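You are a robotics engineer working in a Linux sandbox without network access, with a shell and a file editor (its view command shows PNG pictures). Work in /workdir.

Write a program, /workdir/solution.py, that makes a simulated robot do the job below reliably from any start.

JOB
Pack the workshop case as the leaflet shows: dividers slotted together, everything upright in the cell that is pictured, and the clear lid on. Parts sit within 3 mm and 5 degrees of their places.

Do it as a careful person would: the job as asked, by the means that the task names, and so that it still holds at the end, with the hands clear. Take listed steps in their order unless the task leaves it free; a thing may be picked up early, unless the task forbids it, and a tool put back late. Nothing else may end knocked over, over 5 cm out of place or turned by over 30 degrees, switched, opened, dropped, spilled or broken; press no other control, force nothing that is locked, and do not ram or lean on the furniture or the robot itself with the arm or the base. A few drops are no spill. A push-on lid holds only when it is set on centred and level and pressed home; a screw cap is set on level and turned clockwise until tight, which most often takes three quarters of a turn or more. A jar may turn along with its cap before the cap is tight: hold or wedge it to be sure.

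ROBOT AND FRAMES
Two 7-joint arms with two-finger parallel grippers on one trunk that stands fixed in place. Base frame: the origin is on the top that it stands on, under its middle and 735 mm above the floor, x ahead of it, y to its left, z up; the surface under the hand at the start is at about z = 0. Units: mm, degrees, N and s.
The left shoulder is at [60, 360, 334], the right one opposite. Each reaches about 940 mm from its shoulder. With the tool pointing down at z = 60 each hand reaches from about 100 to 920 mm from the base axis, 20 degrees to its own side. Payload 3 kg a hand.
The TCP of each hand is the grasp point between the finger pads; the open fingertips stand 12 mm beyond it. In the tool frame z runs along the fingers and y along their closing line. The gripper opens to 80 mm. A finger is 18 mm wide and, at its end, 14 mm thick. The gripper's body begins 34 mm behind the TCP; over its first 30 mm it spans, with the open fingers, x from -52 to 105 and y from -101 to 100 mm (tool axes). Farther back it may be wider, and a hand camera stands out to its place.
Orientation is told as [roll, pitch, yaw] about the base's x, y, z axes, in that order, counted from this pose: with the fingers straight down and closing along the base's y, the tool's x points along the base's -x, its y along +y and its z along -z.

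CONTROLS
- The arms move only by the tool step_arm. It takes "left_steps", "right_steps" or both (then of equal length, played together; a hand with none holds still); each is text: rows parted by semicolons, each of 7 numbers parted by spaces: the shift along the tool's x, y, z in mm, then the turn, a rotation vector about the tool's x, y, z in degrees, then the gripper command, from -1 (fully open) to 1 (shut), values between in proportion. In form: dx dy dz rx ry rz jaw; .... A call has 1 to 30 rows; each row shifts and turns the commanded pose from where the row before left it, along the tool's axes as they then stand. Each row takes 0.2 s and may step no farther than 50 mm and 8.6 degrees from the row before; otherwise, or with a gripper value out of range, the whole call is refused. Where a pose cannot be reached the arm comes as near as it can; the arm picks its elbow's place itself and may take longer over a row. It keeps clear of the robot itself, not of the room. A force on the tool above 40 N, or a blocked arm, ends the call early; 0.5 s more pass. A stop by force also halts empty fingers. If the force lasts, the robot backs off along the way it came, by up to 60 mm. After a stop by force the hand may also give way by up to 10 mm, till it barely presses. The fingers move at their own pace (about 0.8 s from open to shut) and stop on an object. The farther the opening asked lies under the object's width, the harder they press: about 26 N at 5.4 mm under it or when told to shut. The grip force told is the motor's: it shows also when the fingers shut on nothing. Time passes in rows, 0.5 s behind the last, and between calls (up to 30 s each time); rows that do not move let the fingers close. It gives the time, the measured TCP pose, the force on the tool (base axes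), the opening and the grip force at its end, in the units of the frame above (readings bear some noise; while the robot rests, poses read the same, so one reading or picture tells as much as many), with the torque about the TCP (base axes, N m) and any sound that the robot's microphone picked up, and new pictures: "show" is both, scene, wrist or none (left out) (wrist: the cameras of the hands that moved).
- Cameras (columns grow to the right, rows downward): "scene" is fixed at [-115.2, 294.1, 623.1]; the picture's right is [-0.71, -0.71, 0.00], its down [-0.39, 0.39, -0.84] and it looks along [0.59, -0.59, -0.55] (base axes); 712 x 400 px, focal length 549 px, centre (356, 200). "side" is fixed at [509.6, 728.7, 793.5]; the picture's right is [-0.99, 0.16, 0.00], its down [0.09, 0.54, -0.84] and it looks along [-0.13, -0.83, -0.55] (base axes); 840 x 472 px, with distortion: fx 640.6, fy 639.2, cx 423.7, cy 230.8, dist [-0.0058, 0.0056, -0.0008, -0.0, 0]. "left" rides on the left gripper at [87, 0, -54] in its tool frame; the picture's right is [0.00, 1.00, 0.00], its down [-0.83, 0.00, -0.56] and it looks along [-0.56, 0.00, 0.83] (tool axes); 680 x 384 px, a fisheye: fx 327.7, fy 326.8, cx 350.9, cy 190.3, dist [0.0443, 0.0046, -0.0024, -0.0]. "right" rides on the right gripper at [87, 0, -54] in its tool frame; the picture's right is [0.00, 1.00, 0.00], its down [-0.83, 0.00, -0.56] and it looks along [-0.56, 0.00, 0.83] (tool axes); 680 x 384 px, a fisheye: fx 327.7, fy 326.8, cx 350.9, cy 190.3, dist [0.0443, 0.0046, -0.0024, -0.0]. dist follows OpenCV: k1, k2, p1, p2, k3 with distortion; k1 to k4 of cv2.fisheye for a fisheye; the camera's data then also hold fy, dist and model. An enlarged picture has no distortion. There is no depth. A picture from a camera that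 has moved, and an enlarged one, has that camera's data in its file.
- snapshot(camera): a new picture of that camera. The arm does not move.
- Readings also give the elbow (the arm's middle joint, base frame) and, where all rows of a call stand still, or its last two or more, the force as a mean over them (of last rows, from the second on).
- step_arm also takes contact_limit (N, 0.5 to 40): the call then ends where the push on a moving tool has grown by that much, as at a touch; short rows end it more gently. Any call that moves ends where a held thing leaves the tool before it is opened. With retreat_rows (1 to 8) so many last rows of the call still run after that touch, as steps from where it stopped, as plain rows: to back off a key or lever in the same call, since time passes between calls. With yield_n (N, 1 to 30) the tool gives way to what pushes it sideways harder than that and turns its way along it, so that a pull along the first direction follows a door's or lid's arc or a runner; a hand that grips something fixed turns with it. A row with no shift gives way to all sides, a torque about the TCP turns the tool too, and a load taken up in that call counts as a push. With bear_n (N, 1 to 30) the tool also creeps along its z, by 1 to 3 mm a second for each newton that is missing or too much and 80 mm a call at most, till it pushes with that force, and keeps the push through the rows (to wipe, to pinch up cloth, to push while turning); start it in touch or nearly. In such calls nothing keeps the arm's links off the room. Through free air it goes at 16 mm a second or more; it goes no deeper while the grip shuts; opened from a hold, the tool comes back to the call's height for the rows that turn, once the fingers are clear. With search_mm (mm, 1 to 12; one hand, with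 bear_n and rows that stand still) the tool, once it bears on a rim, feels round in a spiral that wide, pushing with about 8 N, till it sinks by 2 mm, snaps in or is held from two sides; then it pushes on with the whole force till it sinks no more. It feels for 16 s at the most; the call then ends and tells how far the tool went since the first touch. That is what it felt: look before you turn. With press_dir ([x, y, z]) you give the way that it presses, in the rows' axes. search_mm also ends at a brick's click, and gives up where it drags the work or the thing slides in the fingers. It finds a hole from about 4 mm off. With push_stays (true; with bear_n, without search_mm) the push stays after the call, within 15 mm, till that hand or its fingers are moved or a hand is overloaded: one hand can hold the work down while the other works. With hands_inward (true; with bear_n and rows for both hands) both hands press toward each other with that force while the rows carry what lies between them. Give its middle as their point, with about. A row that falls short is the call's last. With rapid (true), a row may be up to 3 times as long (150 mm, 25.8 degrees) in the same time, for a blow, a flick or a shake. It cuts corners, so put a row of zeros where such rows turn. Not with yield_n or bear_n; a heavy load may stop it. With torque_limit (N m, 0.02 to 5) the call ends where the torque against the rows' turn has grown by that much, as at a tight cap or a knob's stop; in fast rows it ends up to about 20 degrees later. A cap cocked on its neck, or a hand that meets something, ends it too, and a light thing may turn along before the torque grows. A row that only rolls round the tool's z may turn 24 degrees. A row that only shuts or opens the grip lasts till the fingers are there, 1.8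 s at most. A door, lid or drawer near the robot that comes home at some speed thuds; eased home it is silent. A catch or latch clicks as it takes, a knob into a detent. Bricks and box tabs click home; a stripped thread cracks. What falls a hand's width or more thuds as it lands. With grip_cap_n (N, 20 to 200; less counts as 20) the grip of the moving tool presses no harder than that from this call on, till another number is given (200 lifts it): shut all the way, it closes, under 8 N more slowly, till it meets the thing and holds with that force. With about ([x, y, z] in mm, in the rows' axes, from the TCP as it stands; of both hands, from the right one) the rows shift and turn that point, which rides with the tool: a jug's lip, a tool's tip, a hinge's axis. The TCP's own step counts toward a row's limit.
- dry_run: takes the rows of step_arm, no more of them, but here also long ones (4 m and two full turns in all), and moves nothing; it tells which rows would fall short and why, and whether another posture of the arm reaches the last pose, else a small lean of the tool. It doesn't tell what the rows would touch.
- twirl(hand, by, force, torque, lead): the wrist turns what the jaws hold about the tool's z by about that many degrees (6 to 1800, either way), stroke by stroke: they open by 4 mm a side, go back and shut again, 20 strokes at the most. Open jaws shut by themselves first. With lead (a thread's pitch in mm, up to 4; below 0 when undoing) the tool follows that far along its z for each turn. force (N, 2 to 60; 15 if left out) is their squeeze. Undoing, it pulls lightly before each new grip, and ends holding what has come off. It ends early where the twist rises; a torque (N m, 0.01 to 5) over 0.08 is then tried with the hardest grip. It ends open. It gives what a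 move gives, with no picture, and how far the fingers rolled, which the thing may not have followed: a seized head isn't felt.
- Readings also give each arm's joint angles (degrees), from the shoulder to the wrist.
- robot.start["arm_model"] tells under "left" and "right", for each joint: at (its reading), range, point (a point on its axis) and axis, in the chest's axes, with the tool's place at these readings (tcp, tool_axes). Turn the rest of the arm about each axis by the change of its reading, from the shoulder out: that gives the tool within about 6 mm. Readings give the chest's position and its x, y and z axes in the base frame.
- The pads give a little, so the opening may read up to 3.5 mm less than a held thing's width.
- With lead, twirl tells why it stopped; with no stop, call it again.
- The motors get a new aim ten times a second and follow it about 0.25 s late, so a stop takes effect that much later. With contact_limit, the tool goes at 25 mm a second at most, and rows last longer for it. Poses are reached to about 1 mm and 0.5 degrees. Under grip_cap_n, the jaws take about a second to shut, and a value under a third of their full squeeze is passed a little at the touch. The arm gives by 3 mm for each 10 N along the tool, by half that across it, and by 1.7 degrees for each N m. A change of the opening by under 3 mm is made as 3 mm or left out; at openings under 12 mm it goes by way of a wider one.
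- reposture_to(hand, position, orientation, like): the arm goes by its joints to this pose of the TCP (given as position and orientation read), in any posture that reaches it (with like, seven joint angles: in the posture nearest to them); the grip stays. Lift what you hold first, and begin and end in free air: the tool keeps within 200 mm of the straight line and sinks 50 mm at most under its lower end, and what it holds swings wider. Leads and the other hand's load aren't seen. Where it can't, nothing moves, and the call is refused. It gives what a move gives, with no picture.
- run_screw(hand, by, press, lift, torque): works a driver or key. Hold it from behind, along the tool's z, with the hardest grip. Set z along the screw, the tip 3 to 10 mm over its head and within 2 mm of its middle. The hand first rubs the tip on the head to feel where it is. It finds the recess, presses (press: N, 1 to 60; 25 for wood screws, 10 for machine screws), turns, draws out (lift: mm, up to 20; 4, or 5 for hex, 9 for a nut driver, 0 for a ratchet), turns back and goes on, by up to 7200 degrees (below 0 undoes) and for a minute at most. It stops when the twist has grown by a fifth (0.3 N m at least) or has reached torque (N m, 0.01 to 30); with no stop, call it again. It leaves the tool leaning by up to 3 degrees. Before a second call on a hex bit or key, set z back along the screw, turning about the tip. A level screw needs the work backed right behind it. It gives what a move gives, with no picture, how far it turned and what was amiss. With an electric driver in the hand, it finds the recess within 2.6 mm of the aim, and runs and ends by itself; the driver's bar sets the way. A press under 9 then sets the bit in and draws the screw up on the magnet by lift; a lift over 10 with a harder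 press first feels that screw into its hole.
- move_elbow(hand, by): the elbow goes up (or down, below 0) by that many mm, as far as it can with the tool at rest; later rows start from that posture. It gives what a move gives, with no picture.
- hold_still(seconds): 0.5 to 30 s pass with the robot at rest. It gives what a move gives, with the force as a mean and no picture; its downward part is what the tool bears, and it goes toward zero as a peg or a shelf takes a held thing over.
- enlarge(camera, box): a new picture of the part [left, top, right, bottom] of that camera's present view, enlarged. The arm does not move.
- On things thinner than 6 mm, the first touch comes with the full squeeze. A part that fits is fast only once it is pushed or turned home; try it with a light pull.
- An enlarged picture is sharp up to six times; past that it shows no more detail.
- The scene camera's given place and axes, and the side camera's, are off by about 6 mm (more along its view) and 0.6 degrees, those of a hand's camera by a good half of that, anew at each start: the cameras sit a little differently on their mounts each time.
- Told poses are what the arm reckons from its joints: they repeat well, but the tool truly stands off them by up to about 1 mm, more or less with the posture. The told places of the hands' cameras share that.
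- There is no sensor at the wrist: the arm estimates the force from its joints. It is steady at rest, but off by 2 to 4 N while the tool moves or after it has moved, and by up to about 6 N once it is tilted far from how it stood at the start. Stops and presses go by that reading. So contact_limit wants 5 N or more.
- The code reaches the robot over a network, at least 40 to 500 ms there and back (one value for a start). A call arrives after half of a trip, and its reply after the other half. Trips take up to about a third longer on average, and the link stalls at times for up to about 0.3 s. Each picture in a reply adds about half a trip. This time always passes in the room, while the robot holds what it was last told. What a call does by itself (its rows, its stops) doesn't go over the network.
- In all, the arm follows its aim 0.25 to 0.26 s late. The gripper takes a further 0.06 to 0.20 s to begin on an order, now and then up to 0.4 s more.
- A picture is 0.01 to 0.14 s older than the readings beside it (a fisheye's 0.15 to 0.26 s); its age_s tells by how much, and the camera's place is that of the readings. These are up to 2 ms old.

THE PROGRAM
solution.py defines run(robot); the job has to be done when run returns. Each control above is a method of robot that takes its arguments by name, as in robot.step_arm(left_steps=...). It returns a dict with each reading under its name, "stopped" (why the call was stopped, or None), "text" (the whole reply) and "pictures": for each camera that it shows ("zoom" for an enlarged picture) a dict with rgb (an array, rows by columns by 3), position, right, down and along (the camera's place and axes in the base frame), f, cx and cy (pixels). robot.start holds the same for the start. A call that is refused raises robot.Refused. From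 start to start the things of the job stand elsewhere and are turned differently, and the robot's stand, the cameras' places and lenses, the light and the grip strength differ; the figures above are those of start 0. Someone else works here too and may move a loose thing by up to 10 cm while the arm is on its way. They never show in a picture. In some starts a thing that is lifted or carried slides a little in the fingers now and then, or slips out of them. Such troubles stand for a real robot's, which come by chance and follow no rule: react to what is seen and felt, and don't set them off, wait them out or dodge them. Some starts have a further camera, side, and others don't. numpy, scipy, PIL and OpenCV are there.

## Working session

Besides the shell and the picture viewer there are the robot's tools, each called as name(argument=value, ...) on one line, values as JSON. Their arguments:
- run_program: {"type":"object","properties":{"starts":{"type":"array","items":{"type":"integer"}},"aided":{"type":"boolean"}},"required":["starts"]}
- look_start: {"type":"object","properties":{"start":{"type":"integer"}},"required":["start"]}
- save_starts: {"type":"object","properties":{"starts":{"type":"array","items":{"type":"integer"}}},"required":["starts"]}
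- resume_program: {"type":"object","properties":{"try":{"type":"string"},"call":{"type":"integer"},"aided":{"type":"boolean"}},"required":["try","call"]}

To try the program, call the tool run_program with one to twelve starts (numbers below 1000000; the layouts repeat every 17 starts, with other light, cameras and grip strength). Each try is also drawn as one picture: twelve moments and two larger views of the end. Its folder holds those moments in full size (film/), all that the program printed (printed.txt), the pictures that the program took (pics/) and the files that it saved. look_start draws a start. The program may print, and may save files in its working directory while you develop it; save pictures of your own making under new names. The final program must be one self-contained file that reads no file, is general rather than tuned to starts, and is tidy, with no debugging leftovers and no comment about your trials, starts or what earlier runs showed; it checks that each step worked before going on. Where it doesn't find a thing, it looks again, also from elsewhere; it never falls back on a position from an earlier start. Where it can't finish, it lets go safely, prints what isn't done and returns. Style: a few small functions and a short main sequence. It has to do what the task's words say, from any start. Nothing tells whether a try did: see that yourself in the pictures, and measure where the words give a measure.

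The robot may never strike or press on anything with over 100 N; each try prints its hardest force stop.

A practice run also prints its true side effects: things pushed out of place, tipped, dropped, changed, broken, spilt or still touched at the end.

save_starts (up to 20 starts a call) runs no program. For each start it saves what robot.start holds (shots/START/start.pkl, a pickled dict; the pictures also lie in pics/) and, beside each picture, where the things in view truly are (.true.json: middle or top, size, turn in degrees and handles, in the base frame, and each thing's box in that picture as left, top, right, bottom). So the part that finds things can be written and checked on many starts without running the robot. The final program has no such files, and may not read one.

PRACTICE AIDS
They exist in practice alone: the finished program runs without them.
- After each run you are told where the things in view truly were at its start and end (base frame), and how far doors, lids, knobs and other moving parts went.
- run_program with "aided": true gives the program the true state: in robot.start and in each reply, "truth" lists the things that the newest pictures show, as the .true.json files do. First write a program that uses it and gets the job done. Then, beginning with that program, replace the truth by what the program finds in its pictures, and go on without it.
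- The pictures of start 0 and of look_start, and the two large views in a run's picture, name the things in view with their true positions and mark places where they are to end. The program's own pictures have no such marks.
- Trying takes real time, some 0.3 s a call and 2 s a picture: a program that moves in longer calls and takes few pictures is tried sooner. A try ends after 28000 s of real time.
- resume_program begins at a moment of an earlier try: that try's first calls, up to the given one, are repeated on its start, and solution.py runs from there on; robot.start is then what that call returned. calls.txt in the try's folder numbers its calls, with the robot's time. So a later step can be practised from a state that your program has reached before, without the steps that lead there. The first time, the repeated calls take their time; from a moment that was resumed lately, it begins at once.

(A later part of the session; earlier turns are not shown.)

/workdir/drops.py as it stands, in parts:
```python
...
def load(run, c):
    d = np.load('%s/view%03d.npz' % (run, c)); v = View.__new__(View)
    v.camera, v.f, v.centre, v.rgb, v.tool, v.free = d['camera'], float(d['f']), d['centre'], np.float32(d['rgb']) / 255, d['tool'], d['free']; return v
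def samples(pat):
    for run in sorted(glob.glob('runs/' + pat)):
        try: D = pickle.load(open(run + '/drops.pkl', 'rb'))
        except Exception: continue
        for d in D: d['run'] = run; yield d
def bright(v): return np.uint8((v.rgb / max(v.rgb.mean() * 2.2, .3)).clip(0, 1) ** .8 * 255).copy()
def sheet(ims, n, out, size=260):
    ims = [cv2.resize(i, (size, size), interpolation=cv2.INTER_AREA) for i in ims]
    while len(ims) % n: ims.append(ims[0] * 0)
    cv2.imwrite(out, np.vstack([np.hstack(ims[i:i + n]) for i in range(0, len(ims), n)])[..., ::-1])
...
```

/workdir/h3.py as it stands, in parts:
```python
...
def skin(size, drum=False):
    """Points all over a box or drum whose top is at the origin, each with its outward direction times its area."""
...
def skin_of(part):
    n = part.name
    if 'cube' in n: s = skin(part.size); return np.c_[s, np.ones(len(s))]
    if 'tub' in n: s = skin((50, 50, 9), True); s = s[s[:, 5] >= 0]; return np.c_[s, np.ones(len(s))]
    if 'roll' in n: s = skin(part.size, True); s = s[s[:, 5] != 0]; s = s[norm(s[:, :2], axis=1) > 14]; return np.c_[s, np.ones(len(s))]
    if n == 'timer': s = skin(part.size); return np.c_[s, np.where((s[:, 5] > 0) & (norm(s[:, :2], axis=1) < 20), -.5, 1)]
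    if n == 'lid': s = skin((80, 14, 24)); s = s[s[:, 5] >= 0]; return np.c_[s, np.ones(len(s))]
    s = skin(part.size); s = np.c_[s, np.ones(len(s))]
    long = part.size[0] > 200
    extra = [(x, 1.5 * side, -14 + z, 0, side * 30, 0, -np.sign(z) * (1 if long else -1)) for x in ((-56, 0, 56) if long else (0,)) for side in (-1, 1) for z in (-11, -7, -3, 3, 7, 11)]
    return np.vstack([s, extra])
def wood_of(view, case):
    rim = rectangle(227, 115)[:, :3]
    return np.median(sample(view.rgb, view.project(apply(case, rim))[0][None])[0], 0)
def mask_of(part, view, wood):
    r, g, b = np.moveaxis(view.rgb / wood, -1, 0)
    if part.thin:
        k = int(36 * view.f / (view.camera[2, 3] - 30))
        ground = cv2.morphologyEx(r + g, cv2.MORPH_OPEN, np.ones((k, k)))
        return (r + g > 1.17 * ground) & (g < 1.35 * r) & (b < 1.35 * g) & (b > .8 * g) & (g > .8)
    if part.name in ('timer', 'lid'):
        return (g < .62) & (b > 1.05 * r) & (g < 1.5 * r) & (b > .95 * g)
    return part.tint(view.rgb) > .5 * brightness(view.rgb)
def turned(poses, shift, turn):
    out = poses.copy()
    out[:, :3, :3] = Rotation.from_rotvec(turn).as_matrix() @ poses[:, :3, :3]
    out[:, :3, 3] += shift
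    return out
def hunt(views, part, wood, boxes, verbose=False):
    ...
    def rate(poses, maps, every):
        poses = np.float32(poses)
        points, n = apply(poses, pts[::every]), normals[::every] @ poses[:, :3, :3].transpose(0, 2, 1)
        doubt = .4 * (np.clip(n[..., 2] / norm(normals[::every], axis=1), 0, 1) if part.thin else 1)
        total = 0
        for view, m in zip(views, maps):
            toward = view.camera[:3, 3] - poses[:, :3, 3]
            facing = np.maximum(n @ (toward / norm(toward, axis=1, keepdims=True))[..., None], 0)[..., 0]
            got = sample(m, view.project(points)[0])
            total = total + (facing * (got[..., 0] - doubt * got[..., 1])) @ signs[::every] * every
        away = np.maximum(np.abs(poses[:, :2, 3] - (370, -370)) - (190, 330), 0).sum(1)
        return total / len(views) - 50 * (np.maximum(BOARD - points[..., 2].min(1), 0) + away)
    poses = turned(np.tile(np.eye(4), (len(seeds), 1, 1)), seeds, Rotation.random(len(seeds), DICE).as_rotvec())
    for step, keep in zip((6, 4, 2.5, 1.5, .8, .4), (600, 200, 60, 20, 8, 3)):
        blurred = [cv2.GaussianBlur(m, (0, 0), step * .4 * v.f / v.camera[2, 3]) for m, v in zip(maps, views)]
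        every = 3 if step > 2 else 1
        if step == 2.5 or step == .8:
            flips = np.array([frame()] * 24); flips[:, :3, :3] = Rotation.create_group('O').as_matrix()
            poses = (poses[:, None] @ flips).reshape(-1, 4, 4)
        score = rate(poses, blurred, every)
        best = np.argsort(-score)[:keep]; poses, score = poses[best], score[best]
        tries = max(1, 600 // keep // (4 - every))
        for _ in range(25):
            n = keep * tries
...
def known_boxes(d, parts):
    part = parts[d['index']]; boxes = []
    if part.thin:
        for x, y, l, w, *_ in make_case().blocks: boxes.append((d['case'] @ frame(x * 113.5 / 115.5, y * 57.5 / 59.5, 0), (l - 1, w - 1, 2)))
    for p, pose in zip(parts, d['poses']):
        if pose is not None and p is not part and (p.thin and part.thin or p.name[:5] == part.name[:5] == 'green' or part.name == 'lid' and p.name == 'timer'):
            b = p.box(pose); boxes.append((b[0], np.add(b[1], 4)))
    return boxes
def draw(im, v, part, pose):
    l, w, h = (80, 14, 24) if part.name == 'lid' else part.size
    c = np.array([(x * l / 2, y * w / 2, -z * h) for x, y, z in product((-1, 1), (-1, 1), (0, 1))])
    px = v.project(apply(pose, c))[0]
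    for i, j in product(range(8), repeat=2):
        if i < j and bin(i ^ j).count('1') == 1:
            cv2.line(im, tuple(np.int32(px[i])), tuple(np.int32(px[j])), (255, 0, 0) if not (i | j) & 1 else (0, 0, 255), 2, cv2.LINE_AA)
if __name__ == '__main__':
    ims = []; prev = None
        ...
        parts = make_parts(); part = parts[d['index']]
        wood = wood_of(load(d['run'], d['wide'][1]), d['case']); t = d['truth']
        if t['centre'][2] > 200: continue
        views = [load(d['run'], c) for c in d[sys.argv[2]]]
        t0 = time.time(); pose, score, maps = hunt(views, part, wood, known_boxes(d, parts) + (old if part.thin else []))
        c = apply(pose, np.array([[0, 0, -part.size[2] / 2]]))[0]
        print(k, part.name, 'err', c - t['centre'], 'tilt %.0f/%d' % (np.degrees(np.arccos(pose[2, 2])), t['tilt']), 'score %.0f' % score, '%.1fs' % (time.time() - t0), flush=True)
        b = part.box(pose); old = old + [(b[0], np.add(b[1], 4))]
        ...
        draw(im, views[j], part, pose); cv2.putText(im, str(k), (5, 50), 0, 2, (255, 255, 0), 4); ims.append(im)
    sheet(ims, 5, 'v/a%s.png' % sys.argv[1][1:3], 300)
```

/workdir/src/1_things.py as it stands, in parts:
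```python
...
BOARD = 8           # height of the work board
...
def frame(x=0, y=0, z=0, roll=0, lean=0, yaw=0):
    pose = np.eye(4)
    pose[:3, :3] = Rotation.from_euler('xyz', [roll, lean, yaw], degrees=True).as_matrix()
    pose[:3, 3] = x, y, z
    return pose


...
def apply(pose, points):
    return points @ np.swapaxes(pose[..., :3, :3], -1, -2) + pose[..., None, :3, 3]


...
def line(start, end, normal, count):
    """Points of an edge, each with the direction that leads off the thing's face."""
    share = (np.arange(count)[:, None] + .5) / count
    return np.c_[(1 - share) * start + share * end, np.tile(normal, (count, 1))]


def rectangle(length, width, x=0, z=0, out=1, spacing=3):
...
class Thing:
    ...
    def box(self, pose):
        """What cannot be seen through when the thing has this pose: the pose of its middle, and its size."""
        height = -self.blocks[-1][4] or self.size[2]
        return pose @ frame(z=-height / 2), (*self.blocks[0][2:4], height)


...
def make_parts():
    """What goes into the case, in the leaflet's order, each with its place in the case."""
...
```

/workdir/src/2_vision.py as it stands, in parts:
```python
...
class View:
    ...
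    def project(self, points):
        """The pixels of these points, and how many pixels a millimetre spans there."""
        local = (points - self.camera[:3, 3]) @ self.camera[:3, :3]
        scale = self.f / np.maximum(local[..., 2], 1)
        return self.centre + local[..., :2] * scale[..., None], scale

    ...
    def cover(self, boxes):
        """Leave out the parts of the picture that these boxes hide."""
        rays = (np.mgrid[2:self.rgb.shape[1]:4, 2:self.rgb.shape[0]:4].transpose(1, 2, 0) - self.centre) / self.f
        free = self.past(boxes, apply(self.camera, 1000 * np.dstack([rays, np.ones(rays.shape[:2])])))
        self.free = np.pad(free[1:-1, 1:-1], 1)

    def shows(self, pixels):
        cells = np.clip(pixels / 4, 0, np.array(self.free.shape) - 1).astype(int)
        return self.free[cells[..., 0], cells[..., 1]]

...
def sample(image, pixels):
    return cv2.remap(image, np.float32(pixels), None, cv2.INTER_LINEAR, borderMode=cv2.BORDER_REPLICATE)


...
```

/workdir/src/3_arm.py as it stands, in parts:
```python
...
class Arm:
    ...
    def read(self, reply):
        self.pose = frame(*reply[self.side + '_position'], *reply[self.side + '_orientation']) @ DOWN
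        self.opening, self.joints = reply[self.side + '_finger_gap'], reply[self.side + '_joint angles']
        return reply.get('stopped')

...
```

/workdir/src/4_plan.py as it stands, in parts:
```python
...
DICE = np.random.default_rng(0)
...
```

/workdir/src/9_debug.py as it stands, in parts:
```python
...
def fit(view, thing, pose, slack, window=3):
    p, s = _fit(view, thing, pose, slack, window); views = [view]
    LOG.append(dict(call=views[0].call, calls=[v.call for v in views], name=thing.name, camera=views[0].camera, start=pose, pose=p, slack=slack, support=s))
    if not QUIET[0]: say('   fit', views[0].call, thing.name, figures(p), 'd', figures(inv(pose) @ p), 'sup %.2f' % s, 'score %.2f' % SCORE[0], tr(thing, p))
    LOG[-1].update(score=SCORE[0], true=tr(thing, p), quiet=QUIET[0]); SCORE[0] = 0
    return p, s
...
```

View /workdir/v/a.png

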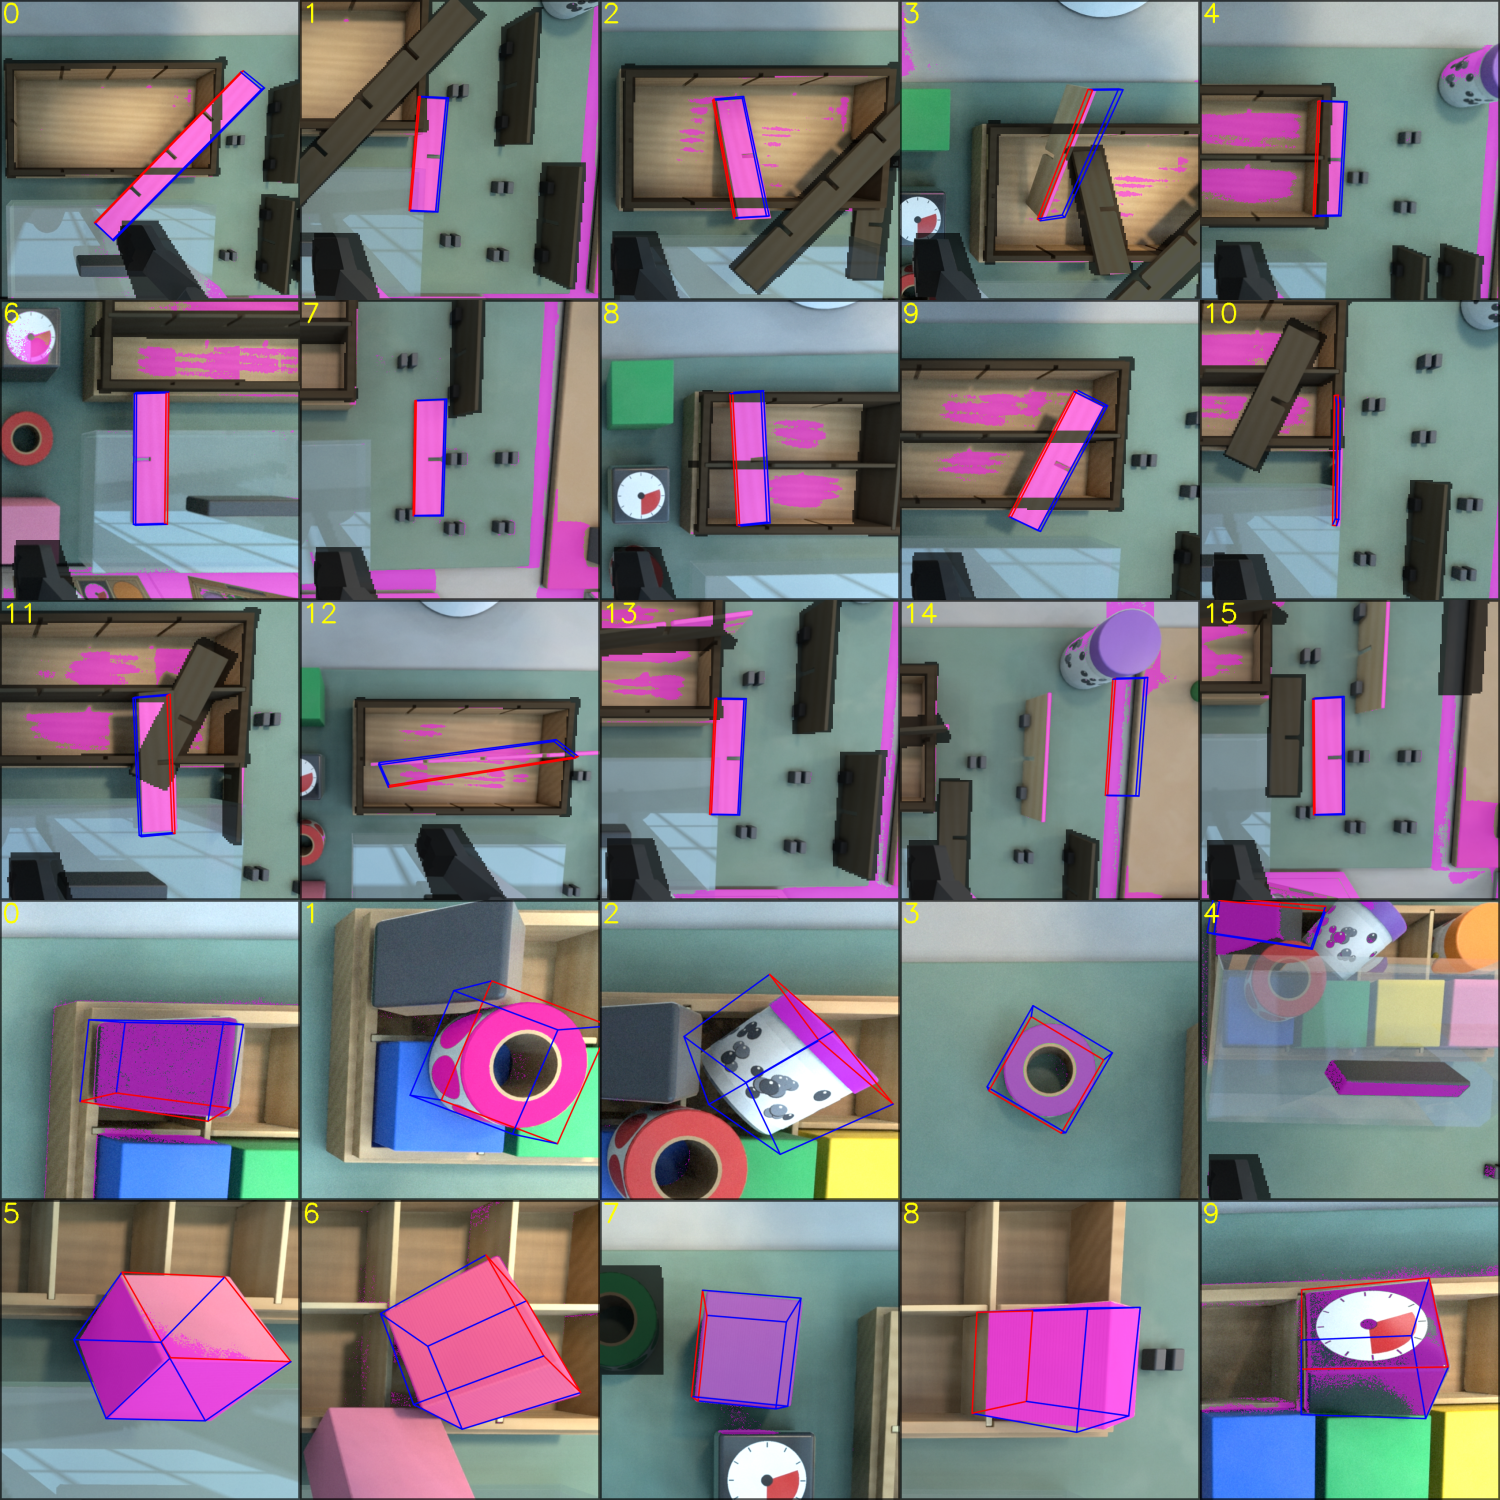

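```bash
cd /workdir && python3 - <<'E'
import re
s = open('h3.py').read()
a = s.index("    s = skin(part.size); s = np.c_[s, np.ones(len(s))]\n"); b = s.index("def wood_of")
s = s[:a] + '''    L = part.size[0]; long = L > 200; out = []
    face = rectangle(L, 28, spacing=L / 24)
    face = np.vstack([face[np.abs(face[:, 3]) < .5]] + [line((e * L / 2, -13, 0), (e * L / 2, 13, 0), (e, 0, 0), 8) for e in (-1, 1)]
                     + [line((x + e * 1.7, 2 * (1 if long else -1), 0), (x + e * 1.7, 13 * (1 if long else -1), 0), (-e, 0, 0), 3) for x in ((-56, 0, 56) if long else (0,)) for e in (-1, 1)])
    for edges, pose in ((rectangle(L, 3, spacing=L / 24), frame()), (face, frame(0, 1.5, -14, roll=-90) @ frame(yaw=180)), (face, frame(0, -1.5, -14, roll=90))):
        for sign in (1, -1):
            p = apply(pose, edges[:, :3] - sign * 1.3 * edges[:, 3:])
            out.append(np.c_[p, np.tile(pose[:3, 2] * 10, (len(p), 1)), np.full(len(p), sign)])
    return np.vstack(out)
''' + s[b:]
s = s.replace("doubt = .4 * (np.clip(n[..., 2] / norm(normals[::every], axis=1), 0, 1) if part.thin else 1)", "doubt = .2; lit = np.clip(n[..., 2] / 10, 0, 1) if part.thin else 1")
s = s.replace("(facing * (got", "(lit * facing * (got")
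s = s.replace("every = 3 if step > 2 else 1", "every = 3 if step > 2 and not part.thin else 1")
s = s.replace("< 20), -.5, 1)", "< 20), -2, 1)")
s = s.replace("wood = wood_of(load(d['run'], d['wide'][1]), d['case'])", "wood = first_wood(d['run'])")
s = s.replace("def mask_of", '''def first_wood(run):
    L = pickle.load(open(run + '/log.pkl', 'rb')); e = [x for x in L if x['name'] == 'long divider'][0]; c = [x for x in L[:L.index(e) if False else [id(y) for y in L].index(id(e))] if x['name'] == 'case'][-1]
    return wood_of(load(run, c['call']), c['pose'])
def mask_of''')
s = s.replace("old if part.thin else []", "old if part.thin or part.name == 'lid' else []")
s = s.replace("(b > 1.05 * r) & (g < 1.5 * r) & (b > .95 * g)", "(b > .95 * r) & (g < 1.5 * r) & (b > .9 * g) & (b < 1.8 * g)")
open('h3.py', 'w').write(s)
E
export OMP_NUM_THREADS=1; (python3 h3.py '029*' near > v/o1.txt 2>&1; python3 h3.py '029*' wide > v/o2.txt 2>&1 ) & python3 h3.py '030*' wide;  python3 h3.py '030*' near; wait; cat v/o1.txt v/o2.txt
```

```text
0 timer err [-2.7  1.3 -9.3] tilt 90/90 score 2821 2.2s
1 red roll err [-1.3  1.  -0.7] tilt 173/0 score 1028 0.6s
2 magnet tub err [-0.3  0.5 -2.7] tilt 54/58 score 1084 0.6s
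3 green roll err [1.4 1.8 1.1] tilt 3/180 score 714 0.6s
4 lid err [ -3.4  -0.4 -11.6] tilt 46/36 score 1887 0.8s
5 pink cube err [-1.  -1.  -1.7] tilt 44/40 score 3801 2.3s
6 yellow cube err [-1.5  1.4 -6.3] tilt 49/52 score 3825 2.4s
7 green cube err [-1.   0.3  0.7] tilt 90/90 score 2210 2.3s
8 pink cube err [-1.3 -0.5 -0.4] tilt 142/39 score 3493 2.3s
9 timer err [-0.8 -0.5 -2.2] tilt 45/46 score 2009 2.1s
11 magnet tub err [-3.3  3.4 -5.1] tilt 2/0 score 1237 0.6s
12 green roll err [0.8 0.5 1. ] tilt 178/180 score 748 0.6s
0 timer err [ 3.   1.4 -8.4] tilt 139/90 score 2771 3.2s
1 red roll err [ 0.   0.8 -0.2] tilt 179/0 score 1151 0.9s
2 magnet tub err [ 1.2  0.9 -2.2] tilt 53/58 score 1246 0.9s
3 green roll err [0.5 0.9 0.2] tilt 180/180 score 1210 0.9s
4 lid err [-0.6  0.3 -0.7] tilt 40/36 score 1873 1.2s
5 pink cube err [ 0.2 -1.5 -4.2] tilt 39/40 score 2698 3.3s
6 yellow cube err [ 0.5  1.  -3.1] tilt 49/52 score 3630 3.6s
7 green cube err [ 0.6 -0.5  5. ] tilt 74/90 score 2864 3.6s
8 pink cube err [-0.5 -0.4 -1.2] tilt 34/39 score 3073 3.5s
9 timer err [ 0.3 -0.4 -0.8] tilt 46/46 score 2018 2.9s
11 magnet tub err [-0.4  1.2 -1.2] tilt 1/0 score 1902 0.8s
12 green roll err [0.4 0.4 0.2] tilt 0/180 score 1217 0.8s
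0 long divider err [-0.5  0.6 -0.5] tilt 90/90 score 757 4.4s
1 short divider err [-0.6 -0.   0.7] tilt 89/90 score 714 4.0s
2 short divider err [-0.1  1.2 -0.5] tilt 91/89 score 597 4.0s
3 short divider err [ 5.6  1.6 -2.6] tilt 23/23 score 323 3.9s
4 short divider err [0.1 1.4 0.2] tilt 87/90 score 630 4.0s
6 short divider err [-0.9  1.1 -0.9] tilt 90/90 score 736 4.1s
7 short divider err [-0.8 -0.2  0.5] tilt 88/90 score 715 4.2s
8 short divider err [-0.3 -0.7 -1.6] tilt 90/90 score 505 4.0s
9 short divider err [ 0.4 -0.  -0.7] tilt 90/90 score 553 3.9s
10 short divider err [ 0.4  7.8 12. ] tilt 92/23 score 322 3.8s
11 short divider err [ 1.2  0.4 -0.5] tilt 90/90 score 393 3.8s
12 long divider err [11.6  0.4 10. ] tilt 88/8 score 266 3.8s
13 short divider err [0.4 0.8 0.1] tilt 87/90 score 715 3.5s
14 short divider err [ 0.6 14.7 13.2] tilt 94/8 score 231 3.6s
15 short divider err [0.3 1.3 0.2] tilt 88/90 score 744 3.6s
0 long divider err [-0.4  1.1  0.5] tilt 92/90 score 709 2.9s
1 short divider err [0.1 0.5 1. ] tilt 90/90 score 635 2.5s
2 short divider err [-0.5  1.7 -0.5] tilt 87/89 score 555 2.4s
3 short divider err [278.4  82.6 -27.1] tilt 99/23 score 252 2.4s
4 short divider err [1.7 2.6 9.6] tilt 89/90 score 429 2.5s
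6 short divider err [-0.6  0.7 -0.6] tilt 94/90 score 692 2.3s
7 short divider err [151.6 -85.3   5.9] tilt 95/90 score 322 2.3s
8 short divider err [-0.7 -0.8 -1.3] tilt 87/90 score 512 2.3s
9 short divider err [-0.1 -0.2 -0.3] tilt 90/90 score 530 2.3s
10 short divider err [167.7  -8.4   5.4] tilt 104/23 score 262 2.3s
11 short divider err [ 1.8  0.2 -0.4] tilt 90/90 score 378 2.3s
12 long divider err [-2.5 35.7 11.5] tilt 9/8 score 325 2.7s
13 short divider err [ 0.6 -0.2  1.8] tilt 94/90 score 613 2.4s
14 short divider err [ 203.9 -256.7   31.7] tilt 14/8 score 311 2.5s
15 short divider err [-0.6  1.6  5.9] tilt 88/90 score 355 2.4s
```

```bash
cd /workdir && cat > h4.py <<'E'
from h3 import *
def outline_skin(edges):
    return np.vstack([np.c_[edges[:, :3] - (1.3 - 2.6 * k) * edges[:, 3:], np.tile((0, 0, 1 / len(edges), k), (len(edges), 1))] for k in (0, 1)])
def faces(part):
    L = part.size[0]; long = L > 200
    sides = lambda w: [line((-L / 2, e * w / 2, 0), (L / 2, e * w / 2, 0), (0, e, 0), 24) for e in (-1, 1)]
    ends = lambda w, n: [line((e * L / 2, 1 - w / 2, 0), (e * L / 2, w / 2 - 1, 0), (e, 0, 0), n) for e in (-1, 1)]
    notch = [line((x + e * 1.7, 2 * (1 if long else -1), 0), (x + e * 1.7, 13 * (1 if long else -1), 0), (-e, 0, 0), 1 if long else 3) for x in ((-56, 0, 56) if long else (0,)) for e in (-1, 1)]
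    return (outline_skin(np.vstack(sides(3) + ends(3, 4))), frame()), (outline_skin(np.vstack(sides(28) + ends(28, 10) + notch)), inv(frame(0, -1.5, -14, roll=90)))
def pale(rgb):
    r, g, b = np.moveaxis(rgb, -1, 0)
    v = np.clip(((r + g) / 2 - LO) / (HI - LO), 0, 1) * ((g < 1.35 * r) & (b < 1.35 * g) & (b > .8 * g))
    return np.dstack([v, -v])
LO, HI = .85, 1.35
def hunt(views, sk, evidence, wood, boxes, n=12000):
    sk = np.float32(sk); middle = (sk[:, :3].min(0) + sk[:, :3].max(0)) / 2
    pts, normals, kinds = sk[:, :3] - middle, sk[:, 3:6], np.eye(2, dtype=np.float32)[np.int_(sk[:, 6])]
    maps, seeds = [], []
    for view in views:
        v = copy(view); v.cover(boxes)
        pixels = np.mgrid[:680, :680].T
        m = np.float32(evidence(view.rgb / wood) * (view.shows(pixels) & v.shows(pixels))[..., None])
        maps.append(m)
        spots = pixels[m[..., 0] > .5]
        if len(spots):
            rays = np.c_[(DICE.choice(spots, n) - view.centre) / view.f, np.ones(n)] @ view.camera[:3, :3].T
            seeds.append(view.camera[:3, 3] + rays * (DICE.uniform(BOARD, 70, (n, 1)) - view.camera[2, 3]) / rays[:, 2:])
    seeds = np.vstack(seeds); seeds = seeds[(np.abs(seeds[:, :2] - (362, -370)) < (165, 300)).all(1)]
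    def rate(poses, maps):
        poses = np.float32(poses)
        points, n = apply(poses, pts), normals @ poses[:, :3, :3].transpose(0, 2, 1)
        total = 0
        for view, m in zip(views, maps):
            toward = view.camera[:3, 3] - poses[:, :3, 3]
            facing = np.maximum(n @ np.float32(toward / norm(toward, axis=1, keepdims=True))[..., None], 0)
            total = total + np.sum(facing * kinds * sample(m, view.project(points)[0]), (1, 2))
        away = np.maximum(np.abs(poses[:, :2, 3] - (362, -370)) - (165, 300), 0).sum(1)
        return total / len(views) - .02 * (np.maximum(BOARD - points[..., 2].min(1), 0) + away)
    poses = turned(np.tile(np.eye(4), (len(seeds), 1, 1)), seeds, DICE.uniform(-np.pi, np.pi, (len(seeds), 1)) * (0, 0, 1))
    poses = turned(poses, 0, DICE.normal(size=(len(seeds), 3)) * .2)
    for step, keep in zip((6, 4, 2.5, 1.5, .8, .4), (600, 200, 60, 20, 8, 3)):
        blurred = [cv2.GaussianBlur(m, (0, 0), step * .4 * v.f / v.camera[2, 3]) for m, v in zip(maps, views)]
        if step == 2.5 or step == .8:
            flips = np.array([frame()] * 24); flips[:, :3, :3] = Rotation.create_group('O').as_matrix()
            poses = (poses[:, None] @ flips).reshape(-1, 4, 4)
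        score = rate(poses, blurred)
        best = np.argsort(-score)[:keep]; poses, score = poses[best], score[best]
        tries = max(1, 600 // keep)
        for _ in range(25):
            n = keep * tries
            size = step * DICE.uniform(.1, 1.5, (n, 1))
            new = np.repeat(poses, tries, 0)
            local = DICE.normal(size=(n, 3)) * size / np.hypot(np.ptp(pts, axis=0)[[1, 2, 0]] + 5, np.ptp(pts, axis=0)[[2, 0, 1]]) * 2
            move = DICE.normal(size=(n, 3)) * size * (1 + np.ptp(pts, axis=0) / 100)
            new = turned(new, (new[:, :3, :3] @ move[..., None])[..., 0], (new[:, :3, :3] @ local[..., None])[..., 0])
            s = rate(new, blurred).reshape(keep, tries); k = s.argmax(1); s = s.max(1)
            better = s > score
            poses[better], score[better] = new.reshape(keep, tries, 4, 4)[np.arange(keep), k][better], s[better]
    return poses[score.argmax()] @ frame(*-middle), score.max(), maps
if __name__ == '__main__':
    ims = []; prev = None
    for k, d in enumerate(samples('029*')):
        if prev != d['run']: old = []
        prev = d['run']
        parts = make_parts(); part = parts[d['index']]
        wood = first_wood(d['run']); t = d['truth']
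        if t['centre'][2] > 200: continue
        views = [load(d['run'], c) for c in d[sys.argv[1]]]
        t0 = time.time(); res = []
        for sk, to in faces(part):
            pose, score, maps = hunt(views, sk, pale, wood, known_boxes(d, parts) + old); pose = pose @ to
            c = apply(pose, np.array([[0, 0, -part.size[2] / 2]]))[0]; res.append((score, pose))
            print(k, 'err', c - t['centre'], 'tilt %.0f/%d' % (np.degrees(np.arccos(pose[2, 2])), t['tilt']), 'score %.2f' % score, end=' | ')
        print('%.1fs' % (time.time() - t0), flush=True); pose = max(res, key=itemgetter(0))[1]
        b = part.box(pose); old = old + [(b[0], np.add(b[1], 4))]
        j = 1 if sys.argv[1] == 'wide' else 0
        im = np.uint8(maps[j][..., :1].repeat(3, -1) * 255).copy()
        draw(im, views[j], part, pose); cv2.putText(im, str(k), (5, 50), 0, 2, (255, 255, 0), 4); ims.append(im)
    sheet(ims, 5, 'v/a%s.png' % sys.argv[1], 300)
E
export OMP_NUM_THREADS=1; python3 h4.py near > v/o1.txt 2>&1 & python3 h4.py wide; wait; cat v/o1.txt
```

```text
0 err [ -9.7  -8.9 -11.5] tilt 6/90 score 0.42 | 0 err [-0.3  1.   0.7] tilt 91/90 score 0.69 | 3.5s
1 err [  1.2  17.1 -11.9] tilt 16/90 score 0.47 | 1 err [-0.2  0.5  0.6] tilt 92/90 score 0.75 | 3.7s
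2 err [207.3 149.4  18.3] tilt 23/89 score 0.37 | 2 err [-0.2  1.8 -0.2] tilt 88/89 score 0.47 | 3.5s
3 err [-0.5  0.5 -0.1] tilt 25/23 score 0.55 | 3 err [-75.5 223.  -12.4] tilt 125/23 score 0.18 | 3.6s
4 err [ -0.4  15.9 -12.7] tilt 14/90 score 0.46 | 4 err [-0.6  0.5 -1.7] tilt 96/90 score 0.52 | 3.5s
6 err [ 28.2 344.5 -20.5] tilt 20/90 score 0.62 | 6 err [-0.6  0.7 -1.2] tilt 89/90 score 0.58 | 3.6s
7 err [131.8 -97.5  30.2] tilt 23/90 score 0.35 | 7 err [-0.6  0.  -0.9] tilt 95/90 score 0.63 | 3.6s
8 err [242.2 153.5  19.9] tilt 22/90 score 0.37 | 8 err [-1.  -0.9 -1.6] tilt 90/90 score 0.43 | 3.6s
9 err [  4.9  11.  -12.7] tilt 1/90 score 0.40 | 9 err [-0.2 -0.1 -0.3] tilt 90/90 score 0.70 | 3.6s
10 err [ 0.1 -1.9  0.4] tilt 14/23 score 0.59 | 10 err [ 0.2  7.3 13.6] tilt 84/23 score 0.29 | 3.9s
11 err [  9.6 -11.4 -13.1] tilt 1/90 score 0.30 | 11 err [ 0.4  0.3 -0.8] tilt 90/90 score 0.40 | 3.9s
12 err [-5.3  1.2 -2.6] tilt 18/8 score 0.66 | 12 err [10.4  0.7  6.3] tilt 76/8 score 0.26 | 3.9s
13 err [  0.9  16.9 -13. ] tilt 15/90 score 0.48 | 13 err [ 0.7  1.1 -1. ] tilt 92/90 score 0.80 | 3.9s
14 err [1.2 6.9 0.6] tilt 14/8 score 0.63 | 14 err [-124.4  -72.7   17.8] tilt 60/8 score 0.16 | 3.9s
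15 err [  0.8  -5.5 -10.9] tilt 24/90 score 0.59 | 15 err [ 0.3  1.4 -0.7] tilt 91/90 score 0.68 | 3.9s
Traceback (most recent call last):
  File "/workdir/h4.py", line 71, in <module>
    pose, score, maps = hunt(views, sk, pale, wood, known_boxes(d, parts) + old); pose = pose @ to
                        ~~~~^^^^^^^^^^^^^^^^^^^^^^^^^^^^^^^^^^^^^^^^^^^^^^^^^^^^
  File "/workdir/h4.py", line 46, in hunt
    score = rate(poses, blurred)
  File "/workdir/h4.py", line 36, in rate
    total = total + np.sum(facing * kinds * sample(m, view.project(points)[0]), (1, 2))
                                            ~~~~~~^^^^^^^^^^^^^^^^^^^^^^^^^^^^
  File "<string>", line 281, in sample
cv2.error: OpenCV(4.12.0) /io/opencv/modules/imgproc/src/imgwarp.cpp:1713: error: (-215:Assertion failed) dst.cols < SHRT_MAX && dst.rows < SHRT_MAX && src.cols < SHRT_MAX && src.rows < SHRT_MAX in function 'remap'
```

```bash
cd /workdir && sed -i 's/n=12000/n=10000/' h4.py && export OMP_NUM_THREADS=1; python3 h4.py wide
```

```text
0 err [ -9.7  -8.8 -11.8] tilt 5/90 score 0.42 | 0 err [-0.4  1.   0.6] tilt 91/90 score 0.69 | 4.1s
1 err [  1.2  17.1 -11.9] tilt 15/90 score 0.47 | 1 err [-0.2  0.5  0.6] tilt 92/90 score 0.75 | 3.7s
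2 err [206.5 134.9  19.1] tilt 20/89 score 0.37 | 2 err [-0.2  1.7 -0.2] tilt 89/89 score 0.47 | 3.6s
3 err [258.9 218.8  -6.7] tilt 22/23 score 0.39 | 3 err [-74.3 231.9  -9.8] tilt 120/23 score 0.18 | 3.5s
4 err [ -0.4  15.8 -12.7] tilt 13/90 score 0.46 | 4 err [-0.6  0.5 -1.7] tilt 96/90 score 0.52 | 3.3s
6 err [ 28.2 344.5 -20.5] tilt 20/90 score 0.62 | 6 err [-0.7  0.7 -1.2] tilt 90/90 score 0.58 | 3.3s
7 err [132.5 -95.   28.2] tilt 21/90 score 0.35 | 7 err [-0.6  0.  -0.9] tilt 95/90 score 0.63 | 3.5s
8 err [250.4 171.8  -2.6] tilt 25/90 score 0.37 | 8 err [-1.  -0.9 -1.5] tilt 90/90 score 0.43 | 4.3s
9 err [  4.8  10.8 -12.8] tilt 2/90 score 0.40 | 9 err [-0.3 -0.1 -0.4] tilt 90/90 score 0.70 | 3.8s
10 err [ 0.  -1.9  0.4] tilt 14/23 score 0.59 | 10 err [ 0.2  7.2 13.2] tilt 86/23 score 0.29 | 3.9s
11 err [  1.4 -11.  -13.2] tilt 5/90 score 0.32 | 11 err [ 0.4  0.3 -0.8] tilt 90/90 score 0.40 | 3.9s
12 err [-3.2 -0.1  3.6] tilt 16/8 score 0.64 | 12 err [14.3 -2.4 18.3] tilt 105/8 score 0.24 | 4.1s
13 err [  0.9  17.2 -13. ] tilt 16/90 score 0.48 | 13 err [ 0.6  1.1 -1. ] tilt 92/90 score 0.80 | 3.9s
14 err [1.2 6.9 0.6] tilt 15/8 score 0.63 | 14 err [-126.8  -68.4   12.8] tilt 57/8 score 0.15 | 3.8s
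15 err [  0.8  -5.6 -11. ] tilt 23/90 score 0.59 | 15 err [ 0.3  1.3 -0.6] tilt 91/90 score 0.68 | 3.8s
```

View /workdir/v/awide.png

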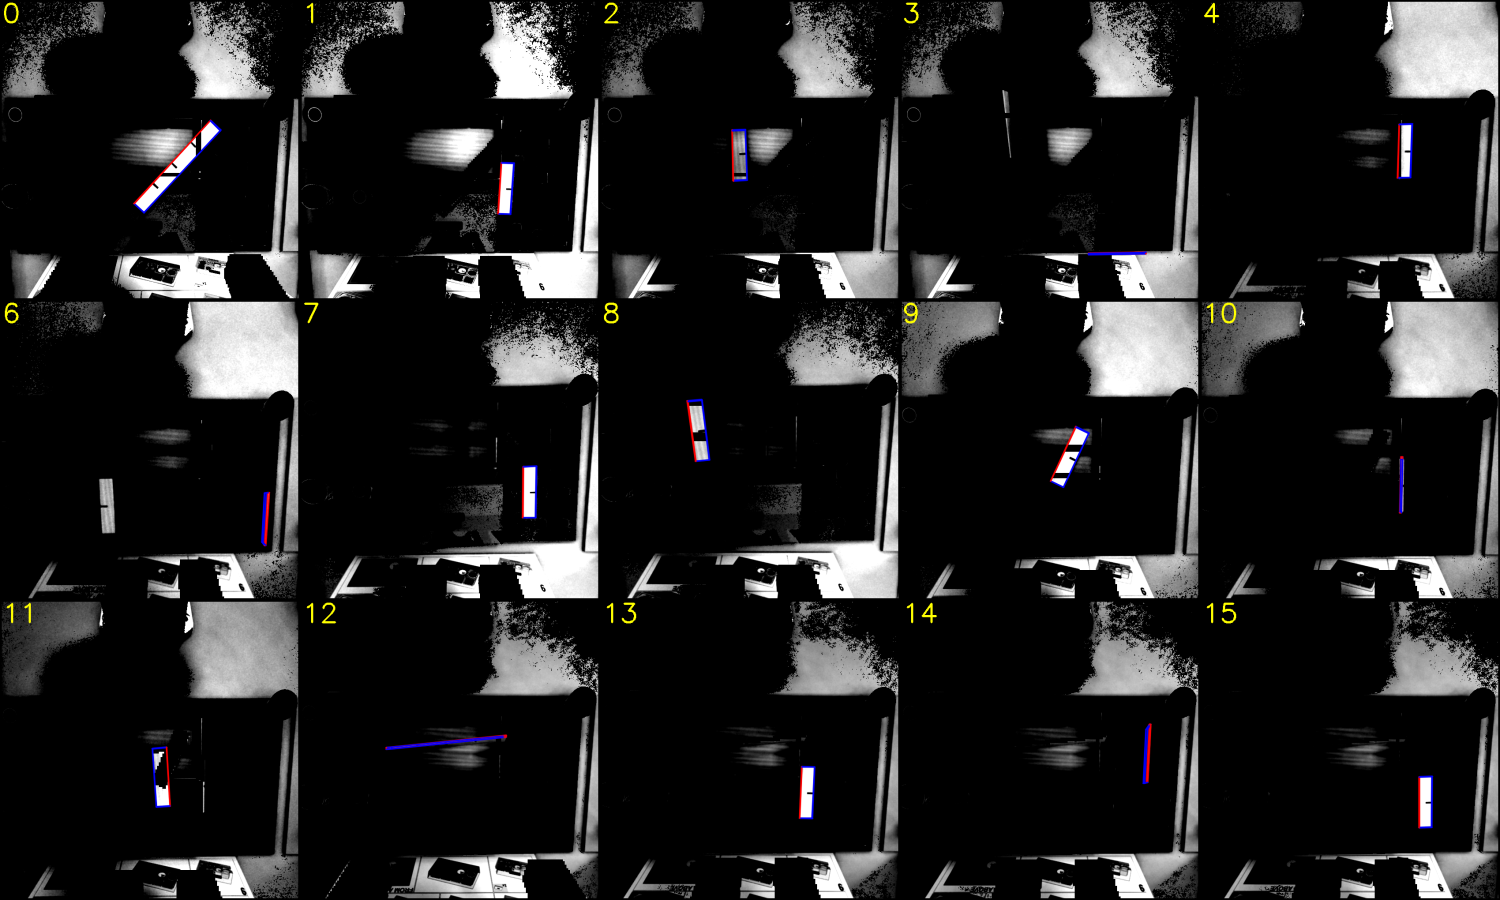

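```bash
cd /workdir && sed -i 's/n=10000/n=8000/; s/known_boxes(d, parts) + old)/known_boxes(d, parts) + old + [(d["leaflet"] @ frame(-12, lean=20) @ frame(z=150), (2, 900, 300))])/' h4.py && export OMP_NUM_THREADS=1; python3 h4.py near > v/o1.txt 2>&1 & cd /workdir; OMP_NUM_THREADS=1 python3 h4.py wide | cut -c1-130 | awk 'NR==4||NR==3||NR==8'; wait; echo; cat v/o1.txt
```

```text
2 err [  3.5 -11.5 -11.7] tilt 17/89 score 0.28 | 2 err [-0.3  1.8 -0.1] tilt 88/89 score 0.47 | 4.3s
3 err [-0.5  0.4 -0.2] tilt 25/23 score 0.55 | 3 err [-74.  231.9  -9.1] tilt 121/23 score 0.17 | 4.1s
8 err [237.5 314.9 -15.1] tilt 21/90 score 0.28 | 8 err [-1.  -0.9 -1.5] tilt 90/90 score 0.43 | 3.8s

0 err [  9.   10.6 -12.8] tilt 6/90 score 0.42 | 0 err [-0.6  0.6 -0.4] tilt 90/90 score 0.72 | 6.7s
1 err [ -0.   14.  -13.3] tilt 5/90 score 0.50 | 1 err [-0.6  0.5 -1.1] tilt 91/90 score 0.86 | 7.3s
2 err [  4.1  -9.1 -11.6] tilt 18/89 score 0.32 | 2 err [-0.2  0.9 -0.1] tilt 90/89 score 0.50 | 7.2s
3 err [-0.5  0.9  0.4] tilt 23/23 score 0.46 | 3 err [49.6 86.  -7.3] tilt 112/23 score 0.11 | 6.9s
4 err [ -0.3  13.3 -12.6] tilt 3/90 score 0.50 | 4 err [-0.5  0.9 -1.1] tilt 93/90 score 0.61 | 5.9s
6 err [ -1.6  14.4 -13. ] tilt 5/90 score 0.35 | 6 err [-1.   0.9 -0.6] tilt 90/90 score 0.53 | 7.3s
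7 err [ -0.4 -12.3 -12.8] tilt 0/90 score 0.51 | 7 err [-0.4 -0.3 -0.3] tilt 91/90 score 0.89 | 5.6s
8 err [ -1.3  12.9 -14.3] tilt 5/90 score 0.28 | 8 err [-0.4 -0.8 -1. ] tilt 88/90 score 0.41 | 6.1s
9 err [  5.7  12.7 -13.1] tilt 7/90 score 0.38 | 9 err [-0.   0.  -0.6] tilt 91/90 score 0.67 | 6.4s
10 err [-0.  -4.3 -0.8] tilt 2/23 score 0.54 | 10 err [-0.3  8.  12.9] tilt 96/23 score 0.28 | 6.7s
11 err [  1.1 -11.4 -12.5] tilt 1/90 score 0.32 | 11 err [0.4 0.5 0.3] tilt 92/90 score 0.40 | 6.3s
12 err [-0.5  1.1 -0.2] tilt 8/8 score 0.64 | 12 err [12.1  0.9 11.1] tilt 86/8 score 0.23 | 5.4s
13 err [  0.6  14.4 -13.6] tilt 6/90 score 0.51 | 13 err [ 0.4  0.9 -1.1] tilt 90/90 score 0.85 | 6.1s
14 err [ 0.6  3.3 -0.5] tilt 1/8 score 0.87 | 14 err [ 0.6 15.4 12.9] tilt 93/8 score 0.31 | 5.2s
15 err [ -0.1  15.7 -13.5] tilt 9/90 score 0.50 | 15 err [ 0.2  1.6 -1.1] tilt 92/90 score 0.87 | 6.4s
```

```bash
cd /workdir && cat > h5.py <<'E'
from drops import *
S = list(samples('029*')); d = S[15]
ims = []
for c in d['near'][1:3]:
  for z in (8, 18):
    v = load(d['run'], c)
    xs, ys = np.arange(280, 510, .4), np.arange(-240, -80, .4)
    g = np.stack(np.meshgrid(xs, ys, z, indexing='ij'), -1)[:, :, 0]
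    im = sample(bright(v), v.project(g)[0]).copy()
    for x in range(280, 510, 10): cv2.putText(im, '-%d' % x if x % 20 == 0 else '-', (0, int((x - 280) / .4) + 3), 0, .35, (255, 255, 0))
    for y in range(-240, -80, 20): cv2.putText(im, '|%d' % y, (int((y + 240) / .4), 10), 0, .35, (255, 255, 0))
    ims.append(im)
cv2.imwrite('v/a.png', np.hstack(ims)[..., ::-1])
from scipy import ndimage
for c in d['near']:
    v = load(d['run'], c); g[..., 2] = 13
    p = sample(v.rgb, v.project(g)[0]); m = p[..., 1] < .6 * np.median(p[..., 1])
    lab, n = ndimage.label(ndimage.binary_closing(m, iterations=8))
    print([(round(xs[s[0].start]), round(xs[s[0].stop - 1]), round(ys[s[1].start]), round(ys[s[1].stop - 1])) for s in ndimage.find_objects(lab) if s[0].stop - s[0].start > 15])
E
python3 h5.py
```

```text
[(283, 382, -166, -146), (321, 337, -217, -195), (370, 377, -200, -200), (379, 391, -200, -200), (417, 429, -167, -148), (417, 429, -117, -98), (432, 484, -216, -196), (485, 500, -167, -146), (486, 500, -118, -96)]
[(283, 323, -163, -153), (321, 335, -214, -195), (334, 371, -163, -154), (415, 428, -163, -146), (415, 429, -114, -96), (465, 484, -214, -195), (483, 499, -164, -146), (484, 500, -115, -96)]
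[(283, 324, -154, -143), (320, 336, -213, -192), (327, 380, -153, -144), (367, 382, -168, -166), (416, 428, -170, -143), (416, 428, -112, -94), (467, 483, -214, -192), (484, 498, -164, -144), (484, 498, -112, -95)]
[(283, 306, -164, -152), (318, 324, -157, -150), (321, 337, -214, -196), (341, 382, -164, -152), (416, 430, -167, -146), (416, 430, -116, -96), (462, 506, -228, -196), (486, 499, -165, -147), (486, 499, -116, -98)]
```

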